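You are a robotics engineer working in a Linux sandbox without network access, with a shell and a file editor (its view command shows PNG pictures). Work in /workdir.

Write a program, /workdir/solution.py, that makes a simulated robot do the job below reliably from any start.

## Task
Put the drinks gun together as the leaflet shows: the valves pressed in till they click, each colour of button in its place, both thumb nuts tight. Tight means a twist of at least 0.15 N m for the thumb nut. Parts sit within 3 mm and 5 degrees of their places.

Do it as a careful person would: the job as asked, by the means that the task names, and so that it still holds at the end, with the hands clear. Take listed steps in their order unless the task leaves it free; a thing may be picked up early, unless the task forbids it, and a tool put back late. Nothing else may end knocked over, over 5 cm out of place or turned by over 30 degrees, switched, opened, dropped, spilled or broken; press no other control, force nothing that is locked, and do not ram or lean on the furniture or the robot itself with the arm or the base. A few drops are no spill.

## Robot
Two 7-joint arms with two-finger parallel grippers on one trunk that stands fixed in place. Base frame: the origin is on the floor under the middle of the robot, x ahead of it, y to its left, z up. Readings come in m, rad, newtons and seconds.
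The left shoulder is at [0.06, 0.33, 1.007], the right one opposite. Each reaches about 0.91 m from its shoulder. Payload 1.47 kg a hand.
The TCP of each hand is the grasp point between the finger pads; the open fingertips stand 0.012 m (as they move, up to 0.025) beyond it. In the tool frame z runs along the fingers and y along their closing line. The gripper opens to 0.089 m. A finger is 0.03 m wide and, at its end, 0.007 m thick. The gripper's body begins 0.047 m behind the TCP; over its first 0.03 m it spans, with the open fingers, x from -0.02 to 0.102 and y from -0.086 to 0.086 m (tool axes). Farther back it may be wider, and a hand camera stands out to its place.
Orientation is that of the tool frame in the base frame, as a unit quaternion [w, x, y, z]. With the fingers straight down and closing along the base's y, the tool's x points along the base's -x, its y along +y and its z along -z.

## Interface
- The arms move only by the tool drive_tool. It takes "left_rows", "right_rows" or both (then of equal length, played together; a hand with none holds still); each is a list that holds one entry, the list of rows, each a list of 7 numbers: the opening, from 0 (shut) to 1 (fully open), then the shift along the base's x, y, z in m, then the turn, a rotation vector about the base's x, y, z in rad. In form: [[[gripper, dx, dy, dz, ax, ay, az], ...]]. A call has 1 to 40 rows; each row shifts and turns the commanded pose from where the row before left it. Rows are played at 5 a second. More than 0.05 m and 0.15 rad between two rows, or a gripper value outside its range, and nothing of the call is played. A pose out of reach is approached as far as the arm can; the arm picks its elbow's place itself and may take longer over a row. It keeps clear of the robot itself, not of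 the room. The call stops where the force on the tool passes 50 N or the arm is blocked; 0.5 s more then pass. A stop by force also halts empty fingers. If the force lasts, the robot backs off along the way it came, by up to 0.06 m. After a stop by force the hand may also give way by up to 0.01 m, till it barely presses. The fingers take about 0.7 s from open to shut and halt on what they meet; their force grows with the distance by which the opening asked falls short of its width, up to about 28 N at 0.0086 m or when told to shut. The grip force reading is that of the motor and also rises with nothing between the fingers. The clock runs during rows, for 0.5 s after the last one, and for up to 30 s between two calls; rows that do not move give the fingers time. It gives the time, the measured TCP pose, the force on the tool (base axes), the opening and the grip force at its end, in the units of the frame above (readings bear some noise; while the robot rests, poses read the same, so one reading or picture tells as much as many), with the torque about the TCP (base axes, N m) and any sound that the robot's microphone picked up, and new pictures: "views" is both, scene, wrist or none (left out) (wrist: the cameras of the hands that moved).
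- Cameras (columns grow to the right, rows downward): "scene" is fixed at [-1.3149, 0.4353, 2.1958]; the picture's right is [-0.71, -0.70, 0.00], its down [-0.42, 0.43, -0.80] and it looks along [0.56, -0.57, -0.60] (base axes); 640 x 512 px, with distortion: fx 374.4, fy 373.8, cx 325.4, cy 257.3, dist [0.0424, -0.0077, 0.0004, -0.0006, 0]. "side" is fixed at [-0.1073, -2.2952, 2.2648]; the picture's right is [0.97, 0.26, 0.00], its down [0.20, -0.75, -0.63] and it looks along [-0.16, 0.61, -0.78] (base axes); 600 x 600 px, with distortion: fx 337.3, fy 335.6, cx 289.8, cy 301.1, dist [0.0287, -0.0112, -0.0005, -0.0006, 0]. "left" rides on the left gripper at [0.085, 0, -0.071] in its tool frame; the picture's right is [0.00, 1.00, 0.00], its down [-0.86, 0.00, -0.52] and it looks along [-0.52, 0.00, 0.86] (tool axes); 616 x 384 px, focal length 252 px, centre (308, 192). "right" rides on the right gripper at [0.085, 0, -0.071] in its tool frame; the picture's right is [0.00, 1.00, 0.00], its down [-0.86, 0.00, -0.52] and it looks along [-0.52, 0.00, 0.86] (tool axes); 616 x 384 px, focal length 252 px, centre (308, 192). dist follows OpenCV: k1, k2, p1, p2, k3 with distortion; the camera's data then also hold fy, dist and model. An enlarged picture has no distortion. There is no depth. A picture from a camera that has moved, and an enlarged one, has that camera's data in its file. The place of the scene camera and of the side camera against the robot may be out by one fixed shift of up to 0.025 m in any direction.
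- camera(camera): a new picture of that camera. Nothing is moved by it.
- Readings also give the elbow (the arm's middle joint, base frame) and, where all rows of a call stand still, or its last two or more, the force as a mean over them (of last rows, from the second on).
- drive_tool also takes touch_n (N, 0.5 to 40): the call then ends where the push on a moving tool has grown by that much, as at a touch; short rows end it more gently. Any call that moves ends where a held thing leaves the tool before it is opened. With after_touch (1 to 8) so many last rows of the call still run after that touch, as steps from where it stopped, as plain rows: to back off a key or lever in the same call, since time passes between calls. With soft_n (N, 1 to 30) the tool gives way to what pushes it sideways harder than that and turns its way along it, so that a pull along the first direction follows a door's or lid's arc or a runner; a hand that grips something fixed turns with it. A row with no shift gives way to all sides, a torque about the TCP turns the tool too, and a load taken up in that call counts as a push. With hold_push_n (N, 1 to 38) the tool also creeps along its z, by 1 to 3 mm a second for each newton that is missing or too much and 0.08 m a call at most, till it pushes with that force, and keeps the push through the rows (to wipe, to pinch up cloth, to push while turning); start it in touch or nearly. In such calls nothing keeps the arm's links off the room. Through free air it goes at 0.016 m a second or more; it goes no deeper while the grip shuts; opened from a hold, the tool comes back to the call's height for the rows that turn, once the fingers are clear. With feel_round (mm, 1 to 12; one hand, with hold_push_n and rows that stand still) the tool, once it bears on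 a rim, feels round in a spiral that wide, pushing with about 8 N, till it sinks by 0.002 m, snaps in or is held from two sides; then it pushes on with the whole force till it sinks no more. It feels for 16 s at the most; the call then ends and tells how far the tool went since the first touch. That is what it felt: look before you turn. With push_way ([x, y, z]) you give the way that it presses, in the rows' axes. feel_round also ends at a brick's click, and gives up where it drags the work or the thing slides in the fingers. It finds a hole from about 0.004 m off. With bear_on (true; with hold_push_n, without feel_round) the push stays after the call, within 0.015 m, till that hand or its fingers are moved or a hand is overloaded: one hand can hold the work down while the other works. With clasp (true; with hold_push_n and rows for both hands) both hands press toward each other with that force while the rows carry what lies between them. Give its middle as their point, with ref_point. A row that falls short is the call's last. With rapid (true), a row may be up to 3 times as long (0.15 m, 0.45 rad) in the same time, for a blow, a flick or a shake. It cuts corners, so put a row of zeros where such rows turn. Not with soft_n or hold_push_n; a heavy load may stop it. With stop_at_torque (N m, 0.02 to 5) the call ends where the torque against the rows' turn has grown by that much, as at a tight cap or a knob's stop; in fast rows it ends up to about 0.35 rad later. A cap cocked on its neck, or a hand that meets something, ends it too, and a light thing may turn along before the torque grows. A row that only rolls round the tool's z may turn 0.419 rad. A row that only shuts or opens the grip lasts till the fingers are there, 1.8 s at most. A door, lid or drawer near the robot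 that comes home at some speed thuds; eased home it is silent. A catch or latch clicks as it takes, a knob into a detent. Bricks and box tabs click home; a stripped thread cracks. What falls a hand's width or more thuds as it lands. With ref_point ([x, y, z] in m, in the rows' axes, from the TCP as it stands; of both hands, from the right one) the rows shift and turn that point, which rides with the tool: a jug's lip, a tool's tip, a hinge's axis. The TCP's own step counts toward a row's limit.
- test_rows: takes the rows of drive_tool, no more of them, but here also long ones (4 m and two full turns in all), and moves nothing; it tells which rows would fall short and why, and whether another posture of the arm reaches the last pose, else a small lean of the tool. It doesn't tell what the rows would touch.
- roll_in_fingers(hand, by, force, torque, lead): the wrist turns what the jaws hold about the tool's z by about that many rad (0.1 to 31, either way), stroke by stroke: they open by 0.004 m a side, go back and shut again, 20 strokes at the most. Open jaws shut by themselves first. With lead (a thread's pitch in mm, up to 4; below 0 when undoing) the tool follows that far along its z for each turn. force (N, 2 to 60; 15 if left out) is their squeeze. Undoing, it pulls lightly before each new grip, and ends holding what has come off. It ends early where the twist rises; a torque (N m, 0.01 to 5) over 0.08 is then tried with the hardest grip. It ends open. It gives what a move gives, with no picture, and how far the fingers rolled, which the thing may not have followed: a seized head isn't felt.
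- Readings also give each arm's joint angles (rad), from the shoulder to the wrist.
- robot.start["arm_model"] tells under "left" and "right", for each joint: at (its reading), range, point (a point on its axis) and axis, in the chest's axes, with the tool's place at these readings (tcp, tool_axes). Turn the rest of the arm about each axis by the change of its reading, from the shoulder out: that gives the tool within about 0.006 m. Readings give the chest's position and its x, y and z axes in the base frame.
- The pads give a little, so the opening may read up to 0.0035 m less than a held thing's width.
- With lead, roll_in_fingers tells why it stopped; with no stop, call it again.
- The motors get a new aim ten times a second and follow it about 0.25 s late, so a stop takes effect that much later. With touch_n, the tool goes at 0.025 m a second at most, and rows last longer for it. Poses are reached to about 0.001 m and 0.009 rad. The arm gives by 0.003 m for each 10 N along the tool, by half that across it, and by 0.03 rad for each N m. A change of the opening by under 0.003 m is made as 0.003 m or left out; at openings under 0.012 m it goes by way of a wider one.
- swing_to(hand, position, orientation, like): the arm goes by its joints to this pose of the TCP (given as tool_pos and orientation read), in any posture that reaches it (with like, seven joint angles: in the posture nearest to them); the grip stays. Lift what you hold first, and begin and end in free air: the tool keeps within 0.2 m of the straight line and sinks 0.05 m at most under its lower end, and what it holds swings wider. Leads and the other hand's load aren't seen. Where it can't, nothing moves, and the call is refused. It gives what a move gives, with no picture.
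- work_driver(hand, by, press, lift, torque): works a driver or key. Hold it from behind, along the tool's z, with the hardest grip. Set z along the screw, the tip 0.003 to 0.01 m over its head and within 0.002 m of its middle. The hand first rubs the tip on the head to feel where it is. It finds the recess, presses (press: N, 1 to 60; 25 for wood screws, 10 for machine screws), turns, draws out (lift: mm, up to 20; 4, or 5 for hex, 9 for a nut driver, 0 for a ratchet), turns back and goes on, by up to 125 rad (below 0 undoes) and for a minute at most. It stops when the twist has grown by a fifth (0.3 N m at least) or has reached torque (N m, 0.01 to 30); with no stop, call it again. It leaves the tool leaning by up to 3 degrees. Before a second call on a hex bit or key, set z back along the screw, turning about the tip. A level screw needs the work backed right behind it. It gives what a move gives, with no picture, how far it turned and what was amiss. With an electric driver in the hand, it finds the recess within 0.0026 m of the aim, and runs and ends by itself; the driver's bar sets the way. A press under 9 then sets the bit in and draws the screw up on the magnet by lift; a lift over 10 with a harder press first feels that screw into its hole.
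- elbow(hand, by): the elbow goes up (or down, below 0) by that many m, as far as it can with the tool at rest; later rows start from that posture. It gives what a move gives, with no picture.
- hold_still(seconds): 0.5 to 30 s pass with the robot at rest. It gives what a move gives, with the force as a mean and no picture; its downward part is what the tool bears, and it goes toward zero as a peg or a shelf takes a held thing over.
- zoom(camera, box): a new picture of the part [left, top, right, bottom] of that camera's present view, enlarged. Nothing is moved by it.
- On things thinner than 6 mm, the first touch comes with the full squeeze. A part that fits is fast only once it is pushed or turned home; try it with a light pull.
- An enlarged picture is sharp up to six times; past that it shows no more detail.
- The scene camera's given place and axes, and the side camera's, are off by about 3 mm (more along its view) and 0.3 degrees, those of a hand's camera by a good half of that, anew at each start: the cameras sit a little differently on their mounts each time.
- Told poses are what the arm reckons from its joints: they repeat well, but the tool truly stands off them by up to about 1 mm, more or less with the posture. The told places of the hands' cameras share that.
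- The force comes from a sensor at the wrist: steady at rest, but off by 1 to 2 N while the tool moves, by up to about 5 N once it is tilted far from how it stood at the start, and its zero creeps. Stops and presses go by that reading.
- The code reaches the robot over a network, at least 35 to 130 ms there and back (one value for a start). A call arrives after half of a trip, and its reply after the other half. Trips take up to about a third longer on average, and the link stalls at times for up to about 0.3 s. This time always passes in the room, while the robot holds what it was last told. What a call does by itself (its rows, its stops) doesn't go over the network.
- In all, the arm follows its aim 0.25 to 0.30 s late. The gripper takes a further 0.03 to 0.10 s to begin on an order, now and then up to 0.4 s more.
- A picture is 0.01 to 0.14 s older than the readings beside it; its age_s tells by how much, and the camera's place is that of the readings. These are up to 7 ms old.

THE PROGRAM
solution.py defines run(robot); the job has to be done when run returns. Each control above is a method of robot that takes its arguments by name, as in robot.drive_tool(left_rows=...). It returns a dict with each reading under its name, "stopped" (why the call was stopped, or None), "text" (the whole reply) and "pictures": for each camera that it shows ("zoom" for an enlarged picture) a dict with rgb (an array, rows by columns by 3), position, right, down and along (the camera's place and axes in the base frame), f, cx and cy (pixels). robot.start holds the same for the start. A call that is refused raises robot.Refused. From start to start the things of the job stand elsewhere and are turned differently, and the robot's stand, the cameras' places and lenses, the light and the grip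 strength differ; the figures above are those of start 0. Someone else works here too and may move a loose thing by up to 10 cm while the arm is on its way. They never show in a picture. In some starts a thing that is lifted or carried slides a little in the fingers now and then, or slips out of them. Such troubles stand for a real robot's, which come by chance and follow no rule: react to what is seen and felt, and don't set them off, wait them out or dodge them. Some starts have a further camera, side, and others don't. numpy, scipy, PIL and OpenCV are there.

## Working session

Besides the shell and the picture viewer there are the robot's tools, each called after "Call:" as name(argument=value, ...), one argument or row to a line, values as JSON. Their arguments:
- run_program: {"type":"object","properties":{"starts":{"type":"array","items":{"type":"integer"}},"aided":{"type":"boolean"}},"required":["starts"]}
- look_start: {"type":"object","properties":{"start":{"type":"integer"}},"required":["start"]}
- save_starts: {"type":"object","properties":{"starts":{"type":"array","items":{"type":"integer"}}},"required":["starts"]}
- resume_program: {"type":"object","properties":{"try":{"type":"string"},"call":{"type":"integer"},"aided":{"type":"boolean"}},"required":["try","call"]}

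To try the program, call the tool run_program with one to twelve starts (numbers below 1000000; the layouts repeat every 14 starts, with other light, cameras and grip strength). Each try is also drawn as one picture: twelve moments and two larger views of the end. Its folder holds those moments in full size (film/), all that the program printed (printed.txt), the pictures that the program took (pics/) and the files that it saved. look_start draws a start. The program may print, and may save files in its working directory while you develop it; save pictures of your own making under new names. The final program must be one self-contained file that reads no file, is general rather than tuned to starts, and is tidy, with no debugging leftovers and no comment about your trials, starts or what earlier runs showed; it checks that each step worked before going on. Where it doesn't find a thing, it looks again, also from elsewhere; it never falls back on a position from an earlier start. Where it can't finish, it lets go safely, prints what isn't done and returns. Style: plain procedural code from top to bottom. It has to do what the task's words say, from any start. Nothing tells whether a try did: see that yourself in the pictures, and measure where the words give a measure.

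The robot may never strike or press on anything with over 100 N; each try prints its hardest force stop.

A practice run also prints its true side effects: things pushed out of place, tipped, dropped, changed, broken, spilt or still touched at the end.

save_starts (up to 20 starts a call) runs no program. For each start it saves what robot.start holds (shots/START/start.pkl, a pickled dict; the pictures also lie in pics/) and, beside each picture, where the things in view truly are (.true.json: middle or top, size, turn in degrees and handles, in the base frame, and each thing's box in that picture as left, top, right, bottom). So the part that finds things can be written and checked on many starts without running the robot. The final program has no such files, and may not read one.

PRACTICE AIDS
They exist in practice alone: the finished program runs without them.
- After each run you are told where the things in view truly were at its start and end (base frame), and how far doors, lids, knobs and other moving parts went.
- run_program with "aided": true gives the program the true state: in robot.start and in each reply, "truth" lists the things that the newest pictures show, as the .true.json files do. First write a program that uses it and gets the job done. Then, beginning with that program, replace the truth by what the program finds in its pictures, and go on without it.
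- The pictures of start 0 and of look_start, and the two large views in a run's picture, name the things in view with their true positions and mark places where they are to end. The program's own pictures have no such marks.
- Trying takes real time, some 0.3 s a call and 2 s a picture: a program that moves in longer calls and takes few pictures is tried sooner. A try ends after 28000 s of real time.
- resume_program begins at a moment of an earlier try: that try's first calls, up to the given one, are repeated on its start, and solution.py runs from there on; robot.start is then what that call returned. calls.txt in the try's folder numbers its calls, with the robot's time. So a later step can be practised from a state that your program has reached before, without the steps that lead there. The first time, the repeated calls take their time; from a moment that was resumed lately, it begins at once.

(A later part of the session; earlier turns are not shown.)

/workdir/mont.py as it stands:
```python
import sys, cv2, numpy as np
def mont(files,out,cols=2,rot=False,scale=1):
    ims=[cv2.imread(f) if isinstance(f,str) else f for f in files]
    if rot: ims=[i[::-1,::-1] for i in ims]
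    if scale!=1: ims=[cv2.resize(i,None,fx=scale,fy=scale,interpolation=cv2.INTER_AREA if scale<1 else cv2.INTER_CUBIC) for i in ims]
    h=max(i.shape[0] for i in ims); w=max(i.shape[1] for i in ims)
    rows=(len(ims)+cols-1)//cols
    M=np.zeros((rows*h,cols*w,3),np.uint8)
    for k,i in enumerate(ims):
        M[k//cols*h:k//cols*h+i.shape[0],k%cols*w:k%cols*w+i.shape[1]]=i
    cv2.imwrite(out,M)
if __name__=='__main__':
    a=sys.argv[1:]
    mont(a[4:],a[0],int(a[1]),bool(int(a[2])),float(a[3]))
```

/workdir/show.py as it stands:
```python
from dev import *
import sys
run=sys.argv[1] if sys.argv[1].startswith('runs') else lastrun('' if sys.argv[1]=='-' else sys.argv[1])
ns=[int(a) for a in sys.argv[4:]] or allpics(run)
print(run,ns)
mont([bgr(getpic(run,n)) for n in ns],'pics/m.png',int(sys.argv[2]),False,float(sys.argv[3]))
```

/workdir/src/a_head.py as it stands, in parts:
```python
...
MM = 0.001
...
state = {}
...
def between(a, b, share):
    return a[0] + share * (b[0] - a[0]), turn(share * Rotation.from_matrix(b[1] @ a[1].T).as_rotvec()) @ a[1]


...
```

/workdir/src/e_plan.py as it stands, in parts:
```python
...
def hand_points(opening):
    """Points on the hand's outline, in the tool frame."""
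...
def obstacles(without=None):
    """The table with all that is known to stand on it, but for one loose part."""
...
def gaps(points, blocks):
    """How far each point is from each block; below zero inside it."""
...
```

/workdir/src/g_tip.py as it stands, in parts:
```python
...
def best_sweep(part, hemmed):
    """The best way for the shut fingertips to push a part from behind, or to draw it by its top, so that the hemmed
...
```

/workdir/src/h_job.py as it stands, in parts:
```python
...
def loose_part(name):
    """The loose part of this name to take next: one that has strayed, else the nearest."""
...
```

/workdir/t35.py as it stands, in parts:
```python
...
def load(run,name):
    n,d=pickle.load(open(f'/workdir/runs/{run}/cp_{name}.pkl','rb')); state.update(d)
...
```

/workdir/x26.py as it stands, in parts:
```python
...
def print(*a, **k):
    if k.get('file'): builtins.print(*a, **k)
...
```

```bash
cd /workdir; ./S runs/052_start8 runs/052_start1 runs/052_start4 runs/052_start10
```

```text
== runs/052_start8
[44] DROP nut [ 4. 59. -38.]
[68] locate nut [771.47 50.04 746.4 ] [ 0.47 -0.88 -0.04] 0.565 gap 0.057 False
[69] TROUBLE nut no hand has the room and the reach to take it and put it in
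[69] FAILED nut
[82] DROP valve [-22. 58. -45.]
[106] locate valve [733.11 48.11 741.77] [-0.26 0.97 0.04] 0.615 gap -0.261 False
[107] SWEEP valve left 47.291 [-8.49 8.49 0. ] 0.003 yaw -0.785 0.913 3 2
[120] locate valve [733.97 50.14 741.75] [-0.36 0.93 0.02] 0.526 gap 0.021 False
[120] SWEEP valve left 44.965 [10.39 6. 0. ] 0.003 yaw -1.047 0.913 2 2
[133] locate valve [738.76 48.83 741.05] [-0.25 0.97 -0.02] 0.528 gap -0.383 False
[133] SWEEP valve left 66.411 [8.49 8.49 0. ] 0.003 yaw -0.785 0.913 2 2
[146] locate valve [742.73 53.61 741.72] [-0.23 0.82 -0.52] 0.517 gap -0.533 False
[146] TROUBLE valve no hand has the room and the reach to take it and put it in
[146] FAILED valve
[159] DROP valve [ 10. 61. -35.]
[183] locate valve [770.7 74.04 745.21] [-0. 0. 1.] 0.69 gap -0.323 False
[214] DROP yellow button [-36. 61. -42.]
[238] locate yellow button [659.02 100.51 736.97] [ 0.78 -0.62 -0.13] 0.627 gap -1.968 False
[240] REGRIP yellow button left 12.198 yaw -0.674 tilt 0.0 0.127 axis [ 0.99 -0. 0.13] 2 0.019 0.032
[260] locate yellow button [544.36 87.7 737.33] [-0.92 -0.39 -0.07] 0.593 gap -1.547 False
[261] REGRIP yellow button left 5.618 yaw 0.401 tilt 1.2 -0.35 axis [-0.43 -0. -0.9 ] 2 0.016 0.029
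[281] locate yellow button [519.94 111.69 737.55] [-0. -0. 1.] 0.753 gap -0.962 False
[324] DROP white button [-22. 67. -35.]
[354] locate white button [710.13 64.25 737.38] [ 0. -0. -1.] 0.653 gap -1.173 False
[355] SWEEP white button left 31.336 [-51.96 30. 0. ] 0.003 yaw -0.524 0.913 2 2
[368] TROUBLE white button it did not stay where it was put
[395] locate valve [555.21 169.61 749.19] [-0.32 0.21 0.92] 0.701 gap 2.272 False
[401] locate valve [540.73 250.02 747.07] [0. 0. 1.] 0.558 gap 1.49 False
[407] locate valve [582.78 258.79 747.25] [-0. 0. 1.] 0.521 gap 1.763 False
[413] locate valve [591.51 217.15 748.48] [0. 0. 1.] 0.597 gap -9.003 False
[425] locate white button [710.06 64.35 737.24] [-0. -0. -1.] 0.644 gap -1.237 False
[426] SWEEP white button left 32.078 [-42.43 42.43 0. ] 0.003 yaw -0.785 0.913 2 2
[439] locate white button [670.09 105.15 736.11] [-0. -0. -1.] 0.652 gap -2.577 False
[440] REGRIP white button left 18.636 yaw 0.291 tilt -0.2 1.2 axis [ 0.2 -0. 0.98] 2 0.019 0.032
[460] locate white button [544.43 -64.19 737.01] [ 0.99 0.12 -0.12] 0.567 gap -1.897 False
[461] REGRIP white button left 9.393 yaw 6.205 tilt -0.2 1.2 axis [ 1. 0. -0.08] 2 0.019 0.032
[481] locate white button [544.06 -88.08 737.89] [-0. 0. 1.] 0.682 gap -0.66 False
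== runs/052_start1
[57] DROP blue button [ 9. -64. -48.]
[83] locate blue button [752.9 -45.12 739.4 ] [-0.69 0.72 -0.1 ] 0.514 gap -0.826 False
[84] SWEEP blue button right 35.744 [-11.59 3.11 0. ] 0.003 yaw 1.309 0.565 2 2
[99] locate blue button [747.24 -48.91 739.01] [-0.66 0.74 -0.12] 0.566 gap -2.264 False
[99] SWEEP blue button right 35.063 [-10.39 6. 0. ] 0.003 yaw 1.047 0.565 2 2
[112] locate blue button [748.83 -49.68 738.88] [-0.6 0.79 -0.13] 0.533 gap -2.974 False
[112] SWEEP blue button right 36.086 [-11.59 3.11 0. ] 0.003 yaw 1.309 0.296 2 2
[125] locate blue button [749.57 -50.25 739.13] [-0.55 0.83 -0.11] 0.559 gap -3.338 False
[125] SWEEP blue button right 41.806 [ 0. 12. 0.] 0.003 yaw 1.571 0.783 2 2
[138] locate blue button [755.23 -48.9 738.55] [-0.64 0.76 -0.12] 0.562 gap -2.348 False
[138] SWEEP blue button right 48.935 [-10.39 6. 0. ] 0.003 yaw 1.047 0.565 2 2
[151] locate blue button [755.64 -48.12 738.98] [-0.61 0.78 -0.14] 0.594 gap -1.579 False
[151] SWEEP blue button right 43.333 [-11.59 3.11 0. ] 0.003 yaw 1.309 0.783 2 2
[164] locate blue button [749.81 -50.05 740.09] [-0.47 0.8 -0.38] 0.604 gap -2.944 False
[164] SWEEP blue button right 36.56 [-8.49 8.49 0. ] 0.003 yaw 0.785 0.565 2 2
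[177] locate blue button [750.44 -50.26 738.79] [-0.44 0.89 -0.1 ] 0.53 gap -2.876 False
[177] SWEEP blue button right 52.267 [-11.59 3.11 0. ] 0.003 yaw 1.309 0.296 2 2
[190] locate blue button [744.99 -51.06 738.39] [-0.3 0.95 -0.07] 0.464 gap -3.018 False
[190] TROUBLE blue button it does not stand free yet
[217] locate blue button [746.1 -50.48 739.31] [-0.33 0.94 -0.1 ] 0.452 gap -3.379 False
[218] SWEEP blue button right 42.883 [-11.59 3.11 0. ] 0.003 yaw 1.309 0.565 2 2
[233] locate blue button [739.16 -52. 739.15] [-0.16 0.98 -0.15] 0.383 gap -3.709 False
[234] REGRIP blue button right 35.646 yaw 7.82 tilt 0.25 0.401 axis [0.92 0. 0.39] 2 0.016 0.024
[254] locate blue button [ 645.09 -160.84 740.42] [-0.52 0.85 -0.09] 0.65 gap 0.133 False
[255] REGRIP blue button right 7.383 yaw 2.116 tilt -0.2 1.2 axis [ 0.99 -0. -0.11] 2 0.019 0.032
[275] locate blue button [ 644.38 -161.49 739.93] [-0. -0. 1.] 0.71 gap -0.061 False
[310] DROP valve [ 16. -61. -49.]
[336] locate valve [751.87 -37.8 737.02] [-0.99 0.12 0. ] 0.418 gap -1.465 False
[404] locate valve [750.5 -38.08 736.45] [-0.99 0.12 -0. ] 0.463 gap -1.982 False
[447] TROUBLE valve no hand has the room and the reach to take it and put it in
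[447] FAILED valve
[474] DROP valve [ 13. 66. -47.]
[498] locate valve [753.39 83.33 736.86] [-1. 0.04 0.03] 0.474 gap -2.029 False
[499] SWEEP valve left 27.897 [10.39 -6. 0. ] 0.003 yaw -0.524 0.783 2 2
[512] locate valve [754. 87.67 736.85] [-0.99 -0.12 0. ] 0.451 gap -1.595 False
[512] SWEEP valve left 27.696 [10.39 -6. 0. ] 0.003 yaw -0.524 0.565 2 2
[525] locate valve [754.37 74.55 736.31] [-0.48 -0.88 0.03] 0.522 gap -2.502 False
[525] SWEEP valve left 27.143 [8.49 8.49 0. ] 0.003 yaw -0.785 0.565 2 2
[538] locate valve [755.58 75.52 737.47] [-0.36 -0.93 -0.07] 0.529 gap -0.969 False
[538] SWEEP valve left 28.417 [10.39 6. 0. ] 0.003 yaw -1.047 0.296 2 2
[551] locate valve [761.29 74.19 736.4 ] [-0.35 -0.94 0.03] 0.518 gap -2.52 False
[551] SWEEP retainer left 20.674 [-10.39 6. 0. ] 0.003 yaw -0.524 0.0 2 2
[564] locate retainer [677.83 123.2 745.06] [0. 0. 1.] 0.828 gap -1.095 False
[570] locate valve [760.99 74.4 737.03] [-0.34 -0.94 -0. ] 0.517 gap -1.395 False
[570] SWEEP valve left 27.599 [-3.11 11.59 0. ] 0.003 yaw -1.309 0.565 2 2
[583] locate valve [754.5 77.69 736.66] [-0.56 -0.83 -0.07] 0.501 gap -1.783 False
[583] SWEEP valve left 27.288 [8.49 8.49 0. ] 0.003 yaw -0.785 0.783 2 2
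[596] locate valve [756.5 78.43 735.81] [-0.56 -0.83 -0.06] 0.524 gap -2.637 False
[597] REGRIP valve left 30.714 yaw -0.793 tilt 0.95 0.95 axis [0.06 0.98 0.19] 2 0.032 0.04
[617] locate valve [ 522.3 -184.6 737.61] [-0.99 -0.12 -0.05] 0.489 gap -0.827 False
[617] TROUBLE valve it does not stand free yet
[642] locate valve [ 522.39 -184.66 737.25] [-0.99 -0.12 -0.03] 0.487 gap -1.188 False
[644] REGRIP valve left 5.528 yaw 0.122 tilt 1.2 -0.35 axis [-0.39 -0. -0.92] 2 0.01 0.023
[669] locate valve [ 520.27 -185.82 746.68] [-0. 0. 1.] 0.619 gap -0.401 False
[698] DROP white button [-35. -59. -47.]
[724] locate valve [ 520.59 -185.94 747.98] [-0. -0. 1.] 0.639 gap 1.005 False
[843] TROUBLE white button it is nowhere to be seen
[843] FAILED white button
== runs/052_start4
[57] DROP white button [ 24. 64. -35.]
[85] locate white button [784.59 79.04 740.39] [-0.99 0.09 -0.1 ] 0.475 gap 0.771 False
[87] REGRIP white button left 26.876 yaw 5.206 tilt 0.5 0.5 axis [-0.53 0.83 -0.18] 2 0.023 0.036
[107] locate white button [594.81 -85.47 737.32] [-0.89 0.45 -0.07] 0.548 gap -2.496 False
[108] REGRIP white button left 4.968 yaw 5.821 tilt 1.2 -0.35 axis [-0.43 -0. -0.9 ] 2 0.016 0.029
[128] locate white button [520.31 114.87 737.95] [ 0. -0. 1.] 0.626 gap -1.415 False
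[155] DROP valve [ 34. 70. -47.]
[181] locate valve [776.88 90.54 736.71] [-0.9 0.43 0.02] 0.538 gap -1.492 False
[182] SWEEP valve left 29.947 [-10.39 -6. 0. ] 0.003 yaw -1.047 0.296 2 2
[197] locate valve [774.1 85.14 735.15] [-0.83 0.55 0.03] 0.515 gap -3.149 False
[197] SWEEP valve left 27.176 [-10.39 -6. 0. ] 0.003 yaw -1.047 0.565 2 2
[210] locate valve [770.56 80.37 735.03] [-0.83 0.56 0.03] 0.495 gap -3.315 False
[211] REGRIP valve left 24.507 yaw 5.498 tilt 0.75 0.784 axis [-0.71 -0. -0.71] 2 0.014 0.022
[231] locate valve [ 621.31 -110.84 734.81] [-0.78 0.63 0.02] 0.54 gap -3.333 False
[232] REGRIP valve left 2.591 yaw 5.604 tilt 1.2 -0.35 axis [-0.34 -0. -0.94] 2 0.01 0.023
[237] TROUBLE valve the fingers met something on their way to it
[260] REGRIP valve right 6.598 yaw 5.801 tilt 1.2 -0.35 axis [-0.34 -0. -0.94] 2 0.01 0.023
[280] locate valve [ 594.79 -109.65 745.8 ] [0. 0. 1.] 0.685 gap -0.653 False
[310] DROP blue button [ 28. -53. -46.]
[334] locate blue button [783.62 -61.36 739.42] [-0. 0. -1.] 0.717 gap -0.203 False
[335] SWEEP blue button right 29.341 [-19.32 5.18 0. ] 0.003 yaw 1.309 0.565 2 2
[348] locate blue button [775.63 -60.4 738.35] [-0. 0. -1.] 0.686 gap -1.321 False
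[348] SWEEP blue button right 25.537 [-19.32 5.18 0. ] 0.003 yaw 1.309 0.565 2 2
[361] locate blue button [765.28 -55.92 740.92] [ 0.63 -0.28 -0.73] 0.647 gap -1.5 False
[362] REGRIP blue button right 34.424 yaw 1.351 tilt 0.5 0.5 axis [-0.47 0.68 0.57] 2 0.024 0.032
[382] locate blue button [ 519.83 -156.89 740.94] [-0.42 -0.54 -0.73] 0.673 gap -1.516 False
[383] REGRIP blue button right 12.252 yaw 0.913 tilt 0.75 -0.071 axis [-1. 0. 0.07] 2 0.019 0.032
[403] locate blue button [ 517.94 -156.81 732.86] [0.9 0.36 0.25] 0.501 gap -9.292 False
[404] REGRIP blue button right 2.461 yaw 0.383 tilt 0.0 1.2 axis [ 0.97 0. -0.25] 2 0.019 0.032
[424] locate blue button [ 515.91 -160.35 738.1 ] [ 0. 0. -1.] 0.716 gap -1.238 False
[425] REGRIP blue button right 17.131 yaw 6.709 tilt 1.2 -0.35 axis [-0.93 -0. 0.36] 2 0.019 0.032
[448] locate blue button [ 519.13 -181.32 738.64] [-0.93 -0.32 -0.16] 0.602 gap -1.463 False
[449] REGRIP blue button right 4.855 yaw 0.332 tilt 1.2 -0.35 axis [-0.51 -0. -0.86] 2 0.016 0.029
[474] locate blue button [ 517.44 -180.36 737.7 ] [ 0. -0. 1.] 0.712 gap -1.772 False
[503] DROP valve [ 12. 66. -35.]
[529] locate valve [768.14 82.7 729.63] [ 0.24 -0.46 -0.85] 0.393 gap -17.006 False
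[599] locate valve [765.93 96.62 745.24] [-0.02 0.75 0.66] 0.647 gap -1.125 False
[603] REGRIP valve left 8.215 yaw 4.738 tilt 0.95 0.107 axis [ 0.11 -0. -0.99] 2 0.01 0.023
[623] locate valve [521.84 194.61 744.95] [0. 0. 1.] 0.617 gap -1.455 False
== runs/052_start10
[57] DROP nut [ -3. -60. -47.]
[83] locate nut [749.31 -30.91 742.22] [-0.11 0.65 0.75] 0.609 gap -0.047 False
[87] REGRIP nut right 42.356 yaw 7.82 tilt 0.75 -0.106 axis [ 0.99 -0. -0.11] 2 0.023 0.036
[107] locate nut [ 567.09 -113.67 739.5 ] [-0.91 0.42 0.01] 0.553 gap -1.624 False
[108] REGRIP nut right 1.713 yaw 5.848 tilt 1.2 -0.35 axis [-0.36 -0. -0.93] 2 0.023 0.036
[133] locate nut [ 567.72 -110.39 740.3 ] [0. 0. 1.] 0.642 gap -0.364 False
[140] TROUBLE nut the fingers did not shut on it
[168] locate nut [555.77 -43.13 740.55] [ 0.24 -0.97 0. ] 0.599 gap -0.58 False
[170] REGRIP nut left 2.207 yaw -1.324 tilt -0.2 1.2 axis [ 0.98 -0. -0.2 ] 2 0.023 0.036
[192] locate nut [543.1 89.55 740.34] [-0. -0. 1.] 0.684 gap -0.344 False
[222] DROP valve [-44. 56. -45.]
[246] locate valve [684.9 72.97 736.13] [-0.83 -0.55 -0.08] 0.503 gap -0.517 False
[247] SWEEP valve left 32.531 [20. 0. 0.] 0.003 yaw -1.571 0.565 2 2
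[260] locate valve [690.43 69.6 735.11] [-0.87 -0.5 -0.07] 0.536 gap -1.536 False
[261] REGRIP valve left 30.836 yaw -1.442 tilt 0.0 0.0 axis [0.38 0.92 0.07] 2 0.032 0.045
[281] locate valve [543.77 164.41 736.14] [-0.98 0.19 -0.03] 0.522 gap -0.498 False
[282] REGRIP valve left 4.19 yaw 6.093 tilt 1.2 -0.35 axis [-0.39 -0. -0.92] 2 0.01 0.023
[302] locate valve [519.98 163.97 745.33] [0. 0. 1.] 0.694 gap 0.081 False
[346] DROP blue button [ 20. -70. -43.]
[372] locate blue button [774.77 -53.51 736.29] [-0.37 -0.93 -0.08] 0.665 gap -2.227 False
[373] SWEEP face plate left 23.234 [ -5.18 -19.32 0. ] 0.003 yaw -0.262 0.565 2 2
[398] locate face plate [ 752.28 -106.24 745.7 ] [ 0. -0. 1.] 0.874 gap -0.802 False
[404] locate blue button [774.38 -53.36 737.51] [-0.37 -0.93 -0.09] 0.653 gap -0.954 False
[407] REGRIP blue button right 27.499 yaw 0.998 tilt 0.5 0.409 axis [-0.92 -0. -0.4 ] 2 0.018 0.026
[427] locate blue button [ 720.71 -187.21 732. ] [-0.27 -0.65 0.71] 0.443 gap -10.34 False
[428] REGRIP blue button right 4.188 yaw -1.966 tilt 0.0 0.788 axis [ 0.71 -0. -0.71] 2 0.016 0.029
[448] locate blue button [ 714.25 -187.71 737.13] [ 0.18 -0.97 -0.15] 0.641 gap -1.7 False
[449] REGRIP blue button right 12.683 yaw 1.754 tilt 0.0 -0.154 axis [-0.99 -0. 0.15] 2 0.019 0.032
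[469] locate blue button [ 692.54 -188.75 736.72] [-0.97 0.21 -0.1 ] 0.552 gap -1.71 False
[470] REGRIP blue button right 4.863 yaw 6.075 tilt 1.2 -0.35 axis [-0.45 0. -0.89] 2 0.016 0.029
[495] locate blue button [ 592.53 -187.04 737.04] [ 0. -0. 1.] 0.664 gap -1.249 False
[522] DROP red button [ 1. -62. -47.]
[548] locate red button [739.92 -64.49 738.03] [-0. -0. -1.] 0.69 gap -0.113 False
[549] SWEEP red button right 28.911 [ 6. 10.39 0. ] 0.003 yaw 1.047 0.296 2 2
[564] locate red button [744.27 -56.57 736.17] [-0. 0. -1.] 0.736 gap -2.123 False
[564] SWEEP red button right 24.786 [10.39 6. 0. ] 0.003 yaw 0.524 0.565 2 2
[577] locate red button [745.58 -50.56 736.8 ] [-0.94 -0.34 -0.09] 0.504 gap -1.656 False
[577] SWEEP red button right 26.21 [11.59 -3.11 0. ] 0.003 yaw 1.309 0.565 2 2
[590] locate red button [755.12 -47.43 736.05] [-0.93 -0.36 -0.05] 0.501 gap -2.703 False
[590] SWEEP red button right 26.141 [ 8.49 -8.49 0. ] 0.003 yaw 0.785 0.565 2 2
[603] locate red button [760.34 -52.7 736.6 ] [-0.93 -0.36 -0.12] 0.531 gap -2.021 False
[604] REGRIP red button right 26.273 yaw 0.959 tilt 0.5 0.5 axis [-0.78 -0.55 -0.29] 2 0.023 0.036
[624] locate red button [ 592.5 -110.56 737.14] [-0.97 -0.23 -0.08] 0.576 gap -1.396 False
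[625] REGRIP red button right 4.567 yaw 0.23 tilt 1.2 -0.35 axis [-0.44 0. -0.9 ] 2 0.016 0.029
[650] locate red button [ 569.26 -112.34 737.66] [ 0. -0. 1.] 0.698 gap -0.734 False
[691] DROP valve [ -8. 56. -45.]
[715] locate valve [721.44 71.64 734.52] [-0.96 0.26 0.03] 0.538 gap -2.487 False
[717] REGRIP valve left 25.97 yaw 4.642 tilt 0.95 0.95 axis [-0.09 0.98 -0.17] 2 0.032 0.045
[745] locate valve [ 661.89 -183.15 735.24] [-0.95 0.3 0.07] 0.511 gap -2.419 False
[746] REGRIP valve left 2.624 yaw 5.981 tilt 1.1 -0.35 axis [-0.39 0. -0.92] 2 0.01 0.023
[766] locate valve [545.78 214.15 744.95] [-0. -0. 1.] 0.682 gap -0.248 False
```

View /workdir/runs/052_start8/film.png

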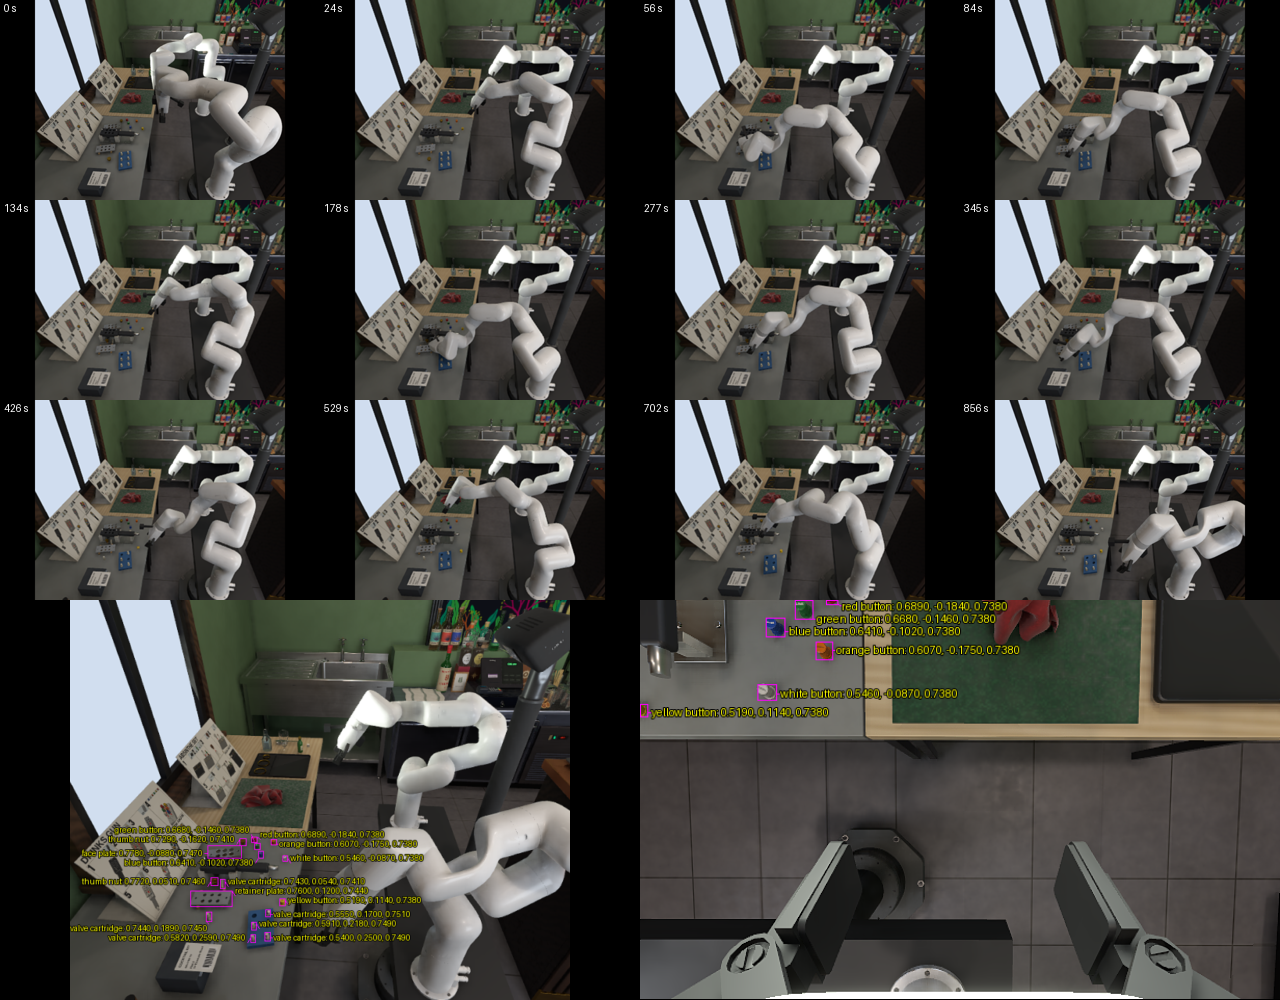

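```bash
cd /workdir && ./L runs/052_start8 | awk -F'[][]' '$2>=354 && $2<=369' | grep -v -E "test \[|still [^v]" | cut -c1-900; ls runs/052_start8/case*; cat > t39.py <<'EOF'
from dev import *
import sys
def log(*a): pass
state.update(pickle.load(open('runs/052_start8/case355.pkl','rb')))
part=loose_part('white button'); s=best_sweep(part,part); pts=hand_points(0.0); blocks=obstacles(part)
a,b=s['in'][-1],s['out'][0]; print(s['cost'],(b[0]-a[0])/MM)
for sh in np.linspace(0,1,13):
    t=between(a,b,sh); g=gaps(t[0]+pts@t[1].T,blocks); i,k=np.unravel_index(g.argmin(),g.shape)
    print(round(sh,2),round(g.min()/MM,1),pts[i]/MM,blocks[k]/MM)
EOF
python3 t39.py
```

```text
[354] locate white button [715.76 56.97 741.02] [710.13 64.25 737.38] [ 0. -0. -1.] 0.653 gap -1.173 False
[355] TRUTH red bu[0.689, -0.184, 0.738]t0y-68.0 yellow[0.519, 0.114, 0.738]t0y96.0 green [0.668, -0.146, 0.738]t0y-92.0 orange[0.607, -0.175, 0.738]t0y-98.0 white [0.71, 0.065, 0.738]t180y-67.0 blue b[0.641, -0.102, 0.738]t0y-97.0 retain[0.76, 0.116, 0.744]t0y-80.0 face p[0.778, -0.088, 0.747]t0y-74.0 valve [0.577, 0.226, 0.749]t0y-75.0 valve [0.744, 0.189, 0.745]t0y-47.0 valve [0.599, 0.145, 0.749]t0y-75.0 valve [0.618, 0.237, 0.749]t0y-75.0 valve [0.629, 0.196, 0.749]t0y-75.0 valve [0.743, 0.054, 0.741]t117y150.0 thumb [0.772, 0.051, 0.746]t90y-152.0 thumb [0.729, -0.162, 0.741]t0y-92.0
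[355] SWEEP white button left 31.336 [-51.96 30. 0. ] 0.003 yaw -0.524 0.913 2 2
[357] drive l 9 t 597.5 [696.7 73.2 811.5] F [-0.01, -0.23, -0.55] M [-0.07, -0.09, 0.01] w 0.0 21.0 
[358] drive l 8 {'touch_n': 4} t 599.7 [697.1 72.2 774.8] F [0.0, 0.0, -0.7] M [-0.06, -0.08, 0.01] w 0.0 20.4 
[359] drive l 5 {'touch_n': 2.0} t 601.0 [697.2 72.1 773.1] F [-0.1, 0.1, -0.2] M [-0.04, -0.04, 0.01] w 0.0 20.9 stopped in row 3 (left hand): touch
[360] drive l 4 t 602.5 [696.7 72. 772.1] F [0.69, 0.03, 3.83] M [0.23, 0.32, -0.07] w 0.0 20.9 
[361] drive l 16 {'touch_n': 14} t 606.3 [645.8 101.5 772.8] F [1.2, -1.0, 4.9] M [0.29, 0.43, -0.01] w 0.0 20.7 
[362] drive l 7 t 608.2 [647. 102. 814.6] F [0.3, 0.4, -0.9] M [-0.11, -0.11, -0.04] w 0.0 20.9 
[364] drive l 9 t 611.1 [584.5 92.8 865.1] F [-0.34, 0.22, -0.39] M [-0.01, -0.01, 0.01] w 88.8 0.0 
[367] drive l 6 t 613.3 [584.4 -36.5 864.4] F [0.17, -0.17, -0.19] M [-0.05, -0.04, 0.0] w 88.8 0.1 
[368] locate white button [659.68 93.48 738.43] [640.62 76.28 734.83] [-0.09 -0.99 0.08] 0.084 gap -5.275 False
[368] TROUBLE white button it did not stay where it was put
[369] drive l 6 t 621.4 [584.3 -36.3 909.8] F [0.2, 0.1, -0.9] M [-0.02, -0.05, 0.01] w 88.8 0.1 
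runs/052_start8/case107.pkl
runs/052_start8/case184.pkl
runs/052_start8/case239.pkl
runs/052_start8/case355.pkl
runs/052_start8/case426.pkl
runs/052_start8/case69.pkl
31.336057561263292 [-51.96  30.     0.  ]
0.0 1.3 [-15.    -9.75  21.28] [761.06 112.37 207.1   62.    27.     0.   741.93 746.93]
0.08 0.1 [-56. -18. -98.] [599.61 143.36   0.     0.     0.     5.   749.93 764.93]
0.17 0.2 [-15.    -7.5   24.28] [761.06 112.37 207.1   62.    27.     0.   741.93 746.93]
0.25 3.4 [-56. -18. -80.] [599.61 143.36   0.     0.     0.     7.   733.93 749.93]
0.33 0.8 [-56. -18. -80.] [599.61 143.36   0.     0.     0.     5.   749.93 764.93]
0.42 0.0 [-56. -18. -80.] [599.61 143.36   0.     0.     0.     5.   749.93 764.93]
0.5 2.5 [-56. -18. -80.] [599.61 143.36   0.     0.     0.     7.   733.93 749.93]
0.58 6.0 [-56. -18. -80.] [599.61 143.36   0.     0.     0.     7.   733.93 749.93]
0.67 10.2 [-56. -18. -80.] [607.79 188.83 266.25  41.78  62.76   0.     0.   741.93]
0.75 10.2 [-56. -18. -80.] [607.79 188.83 266.25  41.78  62.76   0.     0.   741.93]
0.83 10.2 [-56. -18. -80.] [607.79 188.83 266.25  41.78  62.76   0.     0.   741.93]
0.92 10.2 [-56. -18. -80.] [607.79 188.83 266.25  41.78  62.76   0.     0.   741.93]
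1.0 10.2 [-56. -18. -80.] [607.79 188.83 266.25  41.78  62.76   0.     0.   741.93]
```

```bash
cd /workdir && ./L runs/052_start1 | awk -F'[][]' '$2>=698 && $2<=845' | grep -E "locate|TRUTH" | cut -c1-700 | head -30; python3 show.py runs/052_start1 3 0.7 $(ls runs/052_start1/p07[0-1]*.pkl | sed -E 's/.*p0*([0-9]+).pkl/\1/' | head -6)
```

```text
[724] locate valve [ 516.45 -185.2 737.48] [ 520.59 -185.94 747.98] [-0. -0. 1.] 0.639 gap 1.005 False
[730] locate white button [ 556.85 -141.64 737.48] [ 540.1 -122.51 724.02] [ 0.7 -0.52 -0.49] 0.048 gap -18.51 False
[736] locate white button [709.31 -24.04 796.97] [694.56 -13.85 784.4 ] [ 1. -0.01 0.08] 0.293 gap -10.819 False
[742] locate white button [ 493.02 -180.5 737.48] [ 484.26 -180.19 732.45] [0.99 0.01 0.13] 0.155 gap -9.483 False
[748] locate white button [667.09 75.13 737.48] [653.25 83.35 738.91] [0.57 0.2 0.8 ] 0.11 gap -4.961 False
[754] locate white button [532.68 102.36 749.58] [530.98 103.79 755.25] [-0.15 -0.05 0.99] 0.339 gap 1.897 False
[760] locate white button [755.09 -52.23 754.62] [757.25 -61.45 740.57] [-0.51 -0.85 -0.1 ] 0.207 gap -4.213 False
[766] locate white button [732.37 9.72 742.52] [728.42 21.13 736.7 ] [-1. -0.07 0.05] 0.125 gap -4.64 False
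[772] locate white button [634.67 1.54 809.07] [655.97 -10.17 801.71] [-0.03 0.99 -0.1 ] 0.176 gap 0.295 False
[798] locate white button [493.87 164.95 737.48] [483.37 154.51 731.05] [0.99 0.01 0.12] 0.215 gap -10.819 False
[804] locate white button [ 491.29 -184.81 737.48] [ 484.56 -180.8 730.29] [0.99 0. 0.13] 0.174 gap -11.685 False
[810] locate white button [533.77 108.18 749.58] [530.43 103.61 752.81] [-0.14 0.01 0.99] 0.379 gap -0.322 False
[818] locate white button [696.74 428.13 737.48] [673.89 425.89 750.97] [ 0.03 -0.62 -0.79] 0.267 gap 7.94 False
[824] locate white button [766.93 108. 737.48] [749.79 123.97 746.87] [0.98 0.16 0.08] 0.187 gap 0.545 False
[830] locate white button [612.73 -79.43 737.48] [595.64 -92.35 740.6 ] [ 0.98 -0.18 0.09] 0.037 gap -1.082 False
[836] locate white button [723.26 -23.52 742.52] [717.96 -13.13 733.07] [-0.01 0.84 0.54] 0.141 gap -10.937 False
[842] locate white button [489.62 445.4 737.48] [481.27 450.46 747.57] [0.99 0.01 0.14] 0.229 gap 5.576 False
[843] TRUTH red bu[0.705, -0.169, 0.738]t0y-97.0 yellow[0.527, -0.107, 0.738]t0y-92.0 green [0.517, -0.002, 0.738]t0y-107.0 orange[0.578, -0.195, 0.738]t0y-115.0 white [0.756, -0.062, 0.739]t96y-58.0 blue b[0.646, -0.16, 0.738]t0y-44.0 retain[0.677, 0.122, 0.744]t0y-80.0 face p[0.733, -0.089, 0.747]t0y-91.0 valve [0.542, 0.187, 0.749]t0y-97.0 valve [0.751, -0.038, 0.736]t90y81.0 valve [0.532, 0.104, 0.749]t0y-97.0 valve [0.583, 0.182, 0.749]t0y-97.0 valve [0.52, -0.186, 0.745]t0y93.0 valve [0.574, 0.099, 0.749]t0y-97.0 thumb [0.793, 0.104, 0.741]t0y-95.0 thumb [0.78, -0.159, 0.741]t0y-109.0
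runs/052_start1 [703, 706, 709, 712, 715, 718]
```

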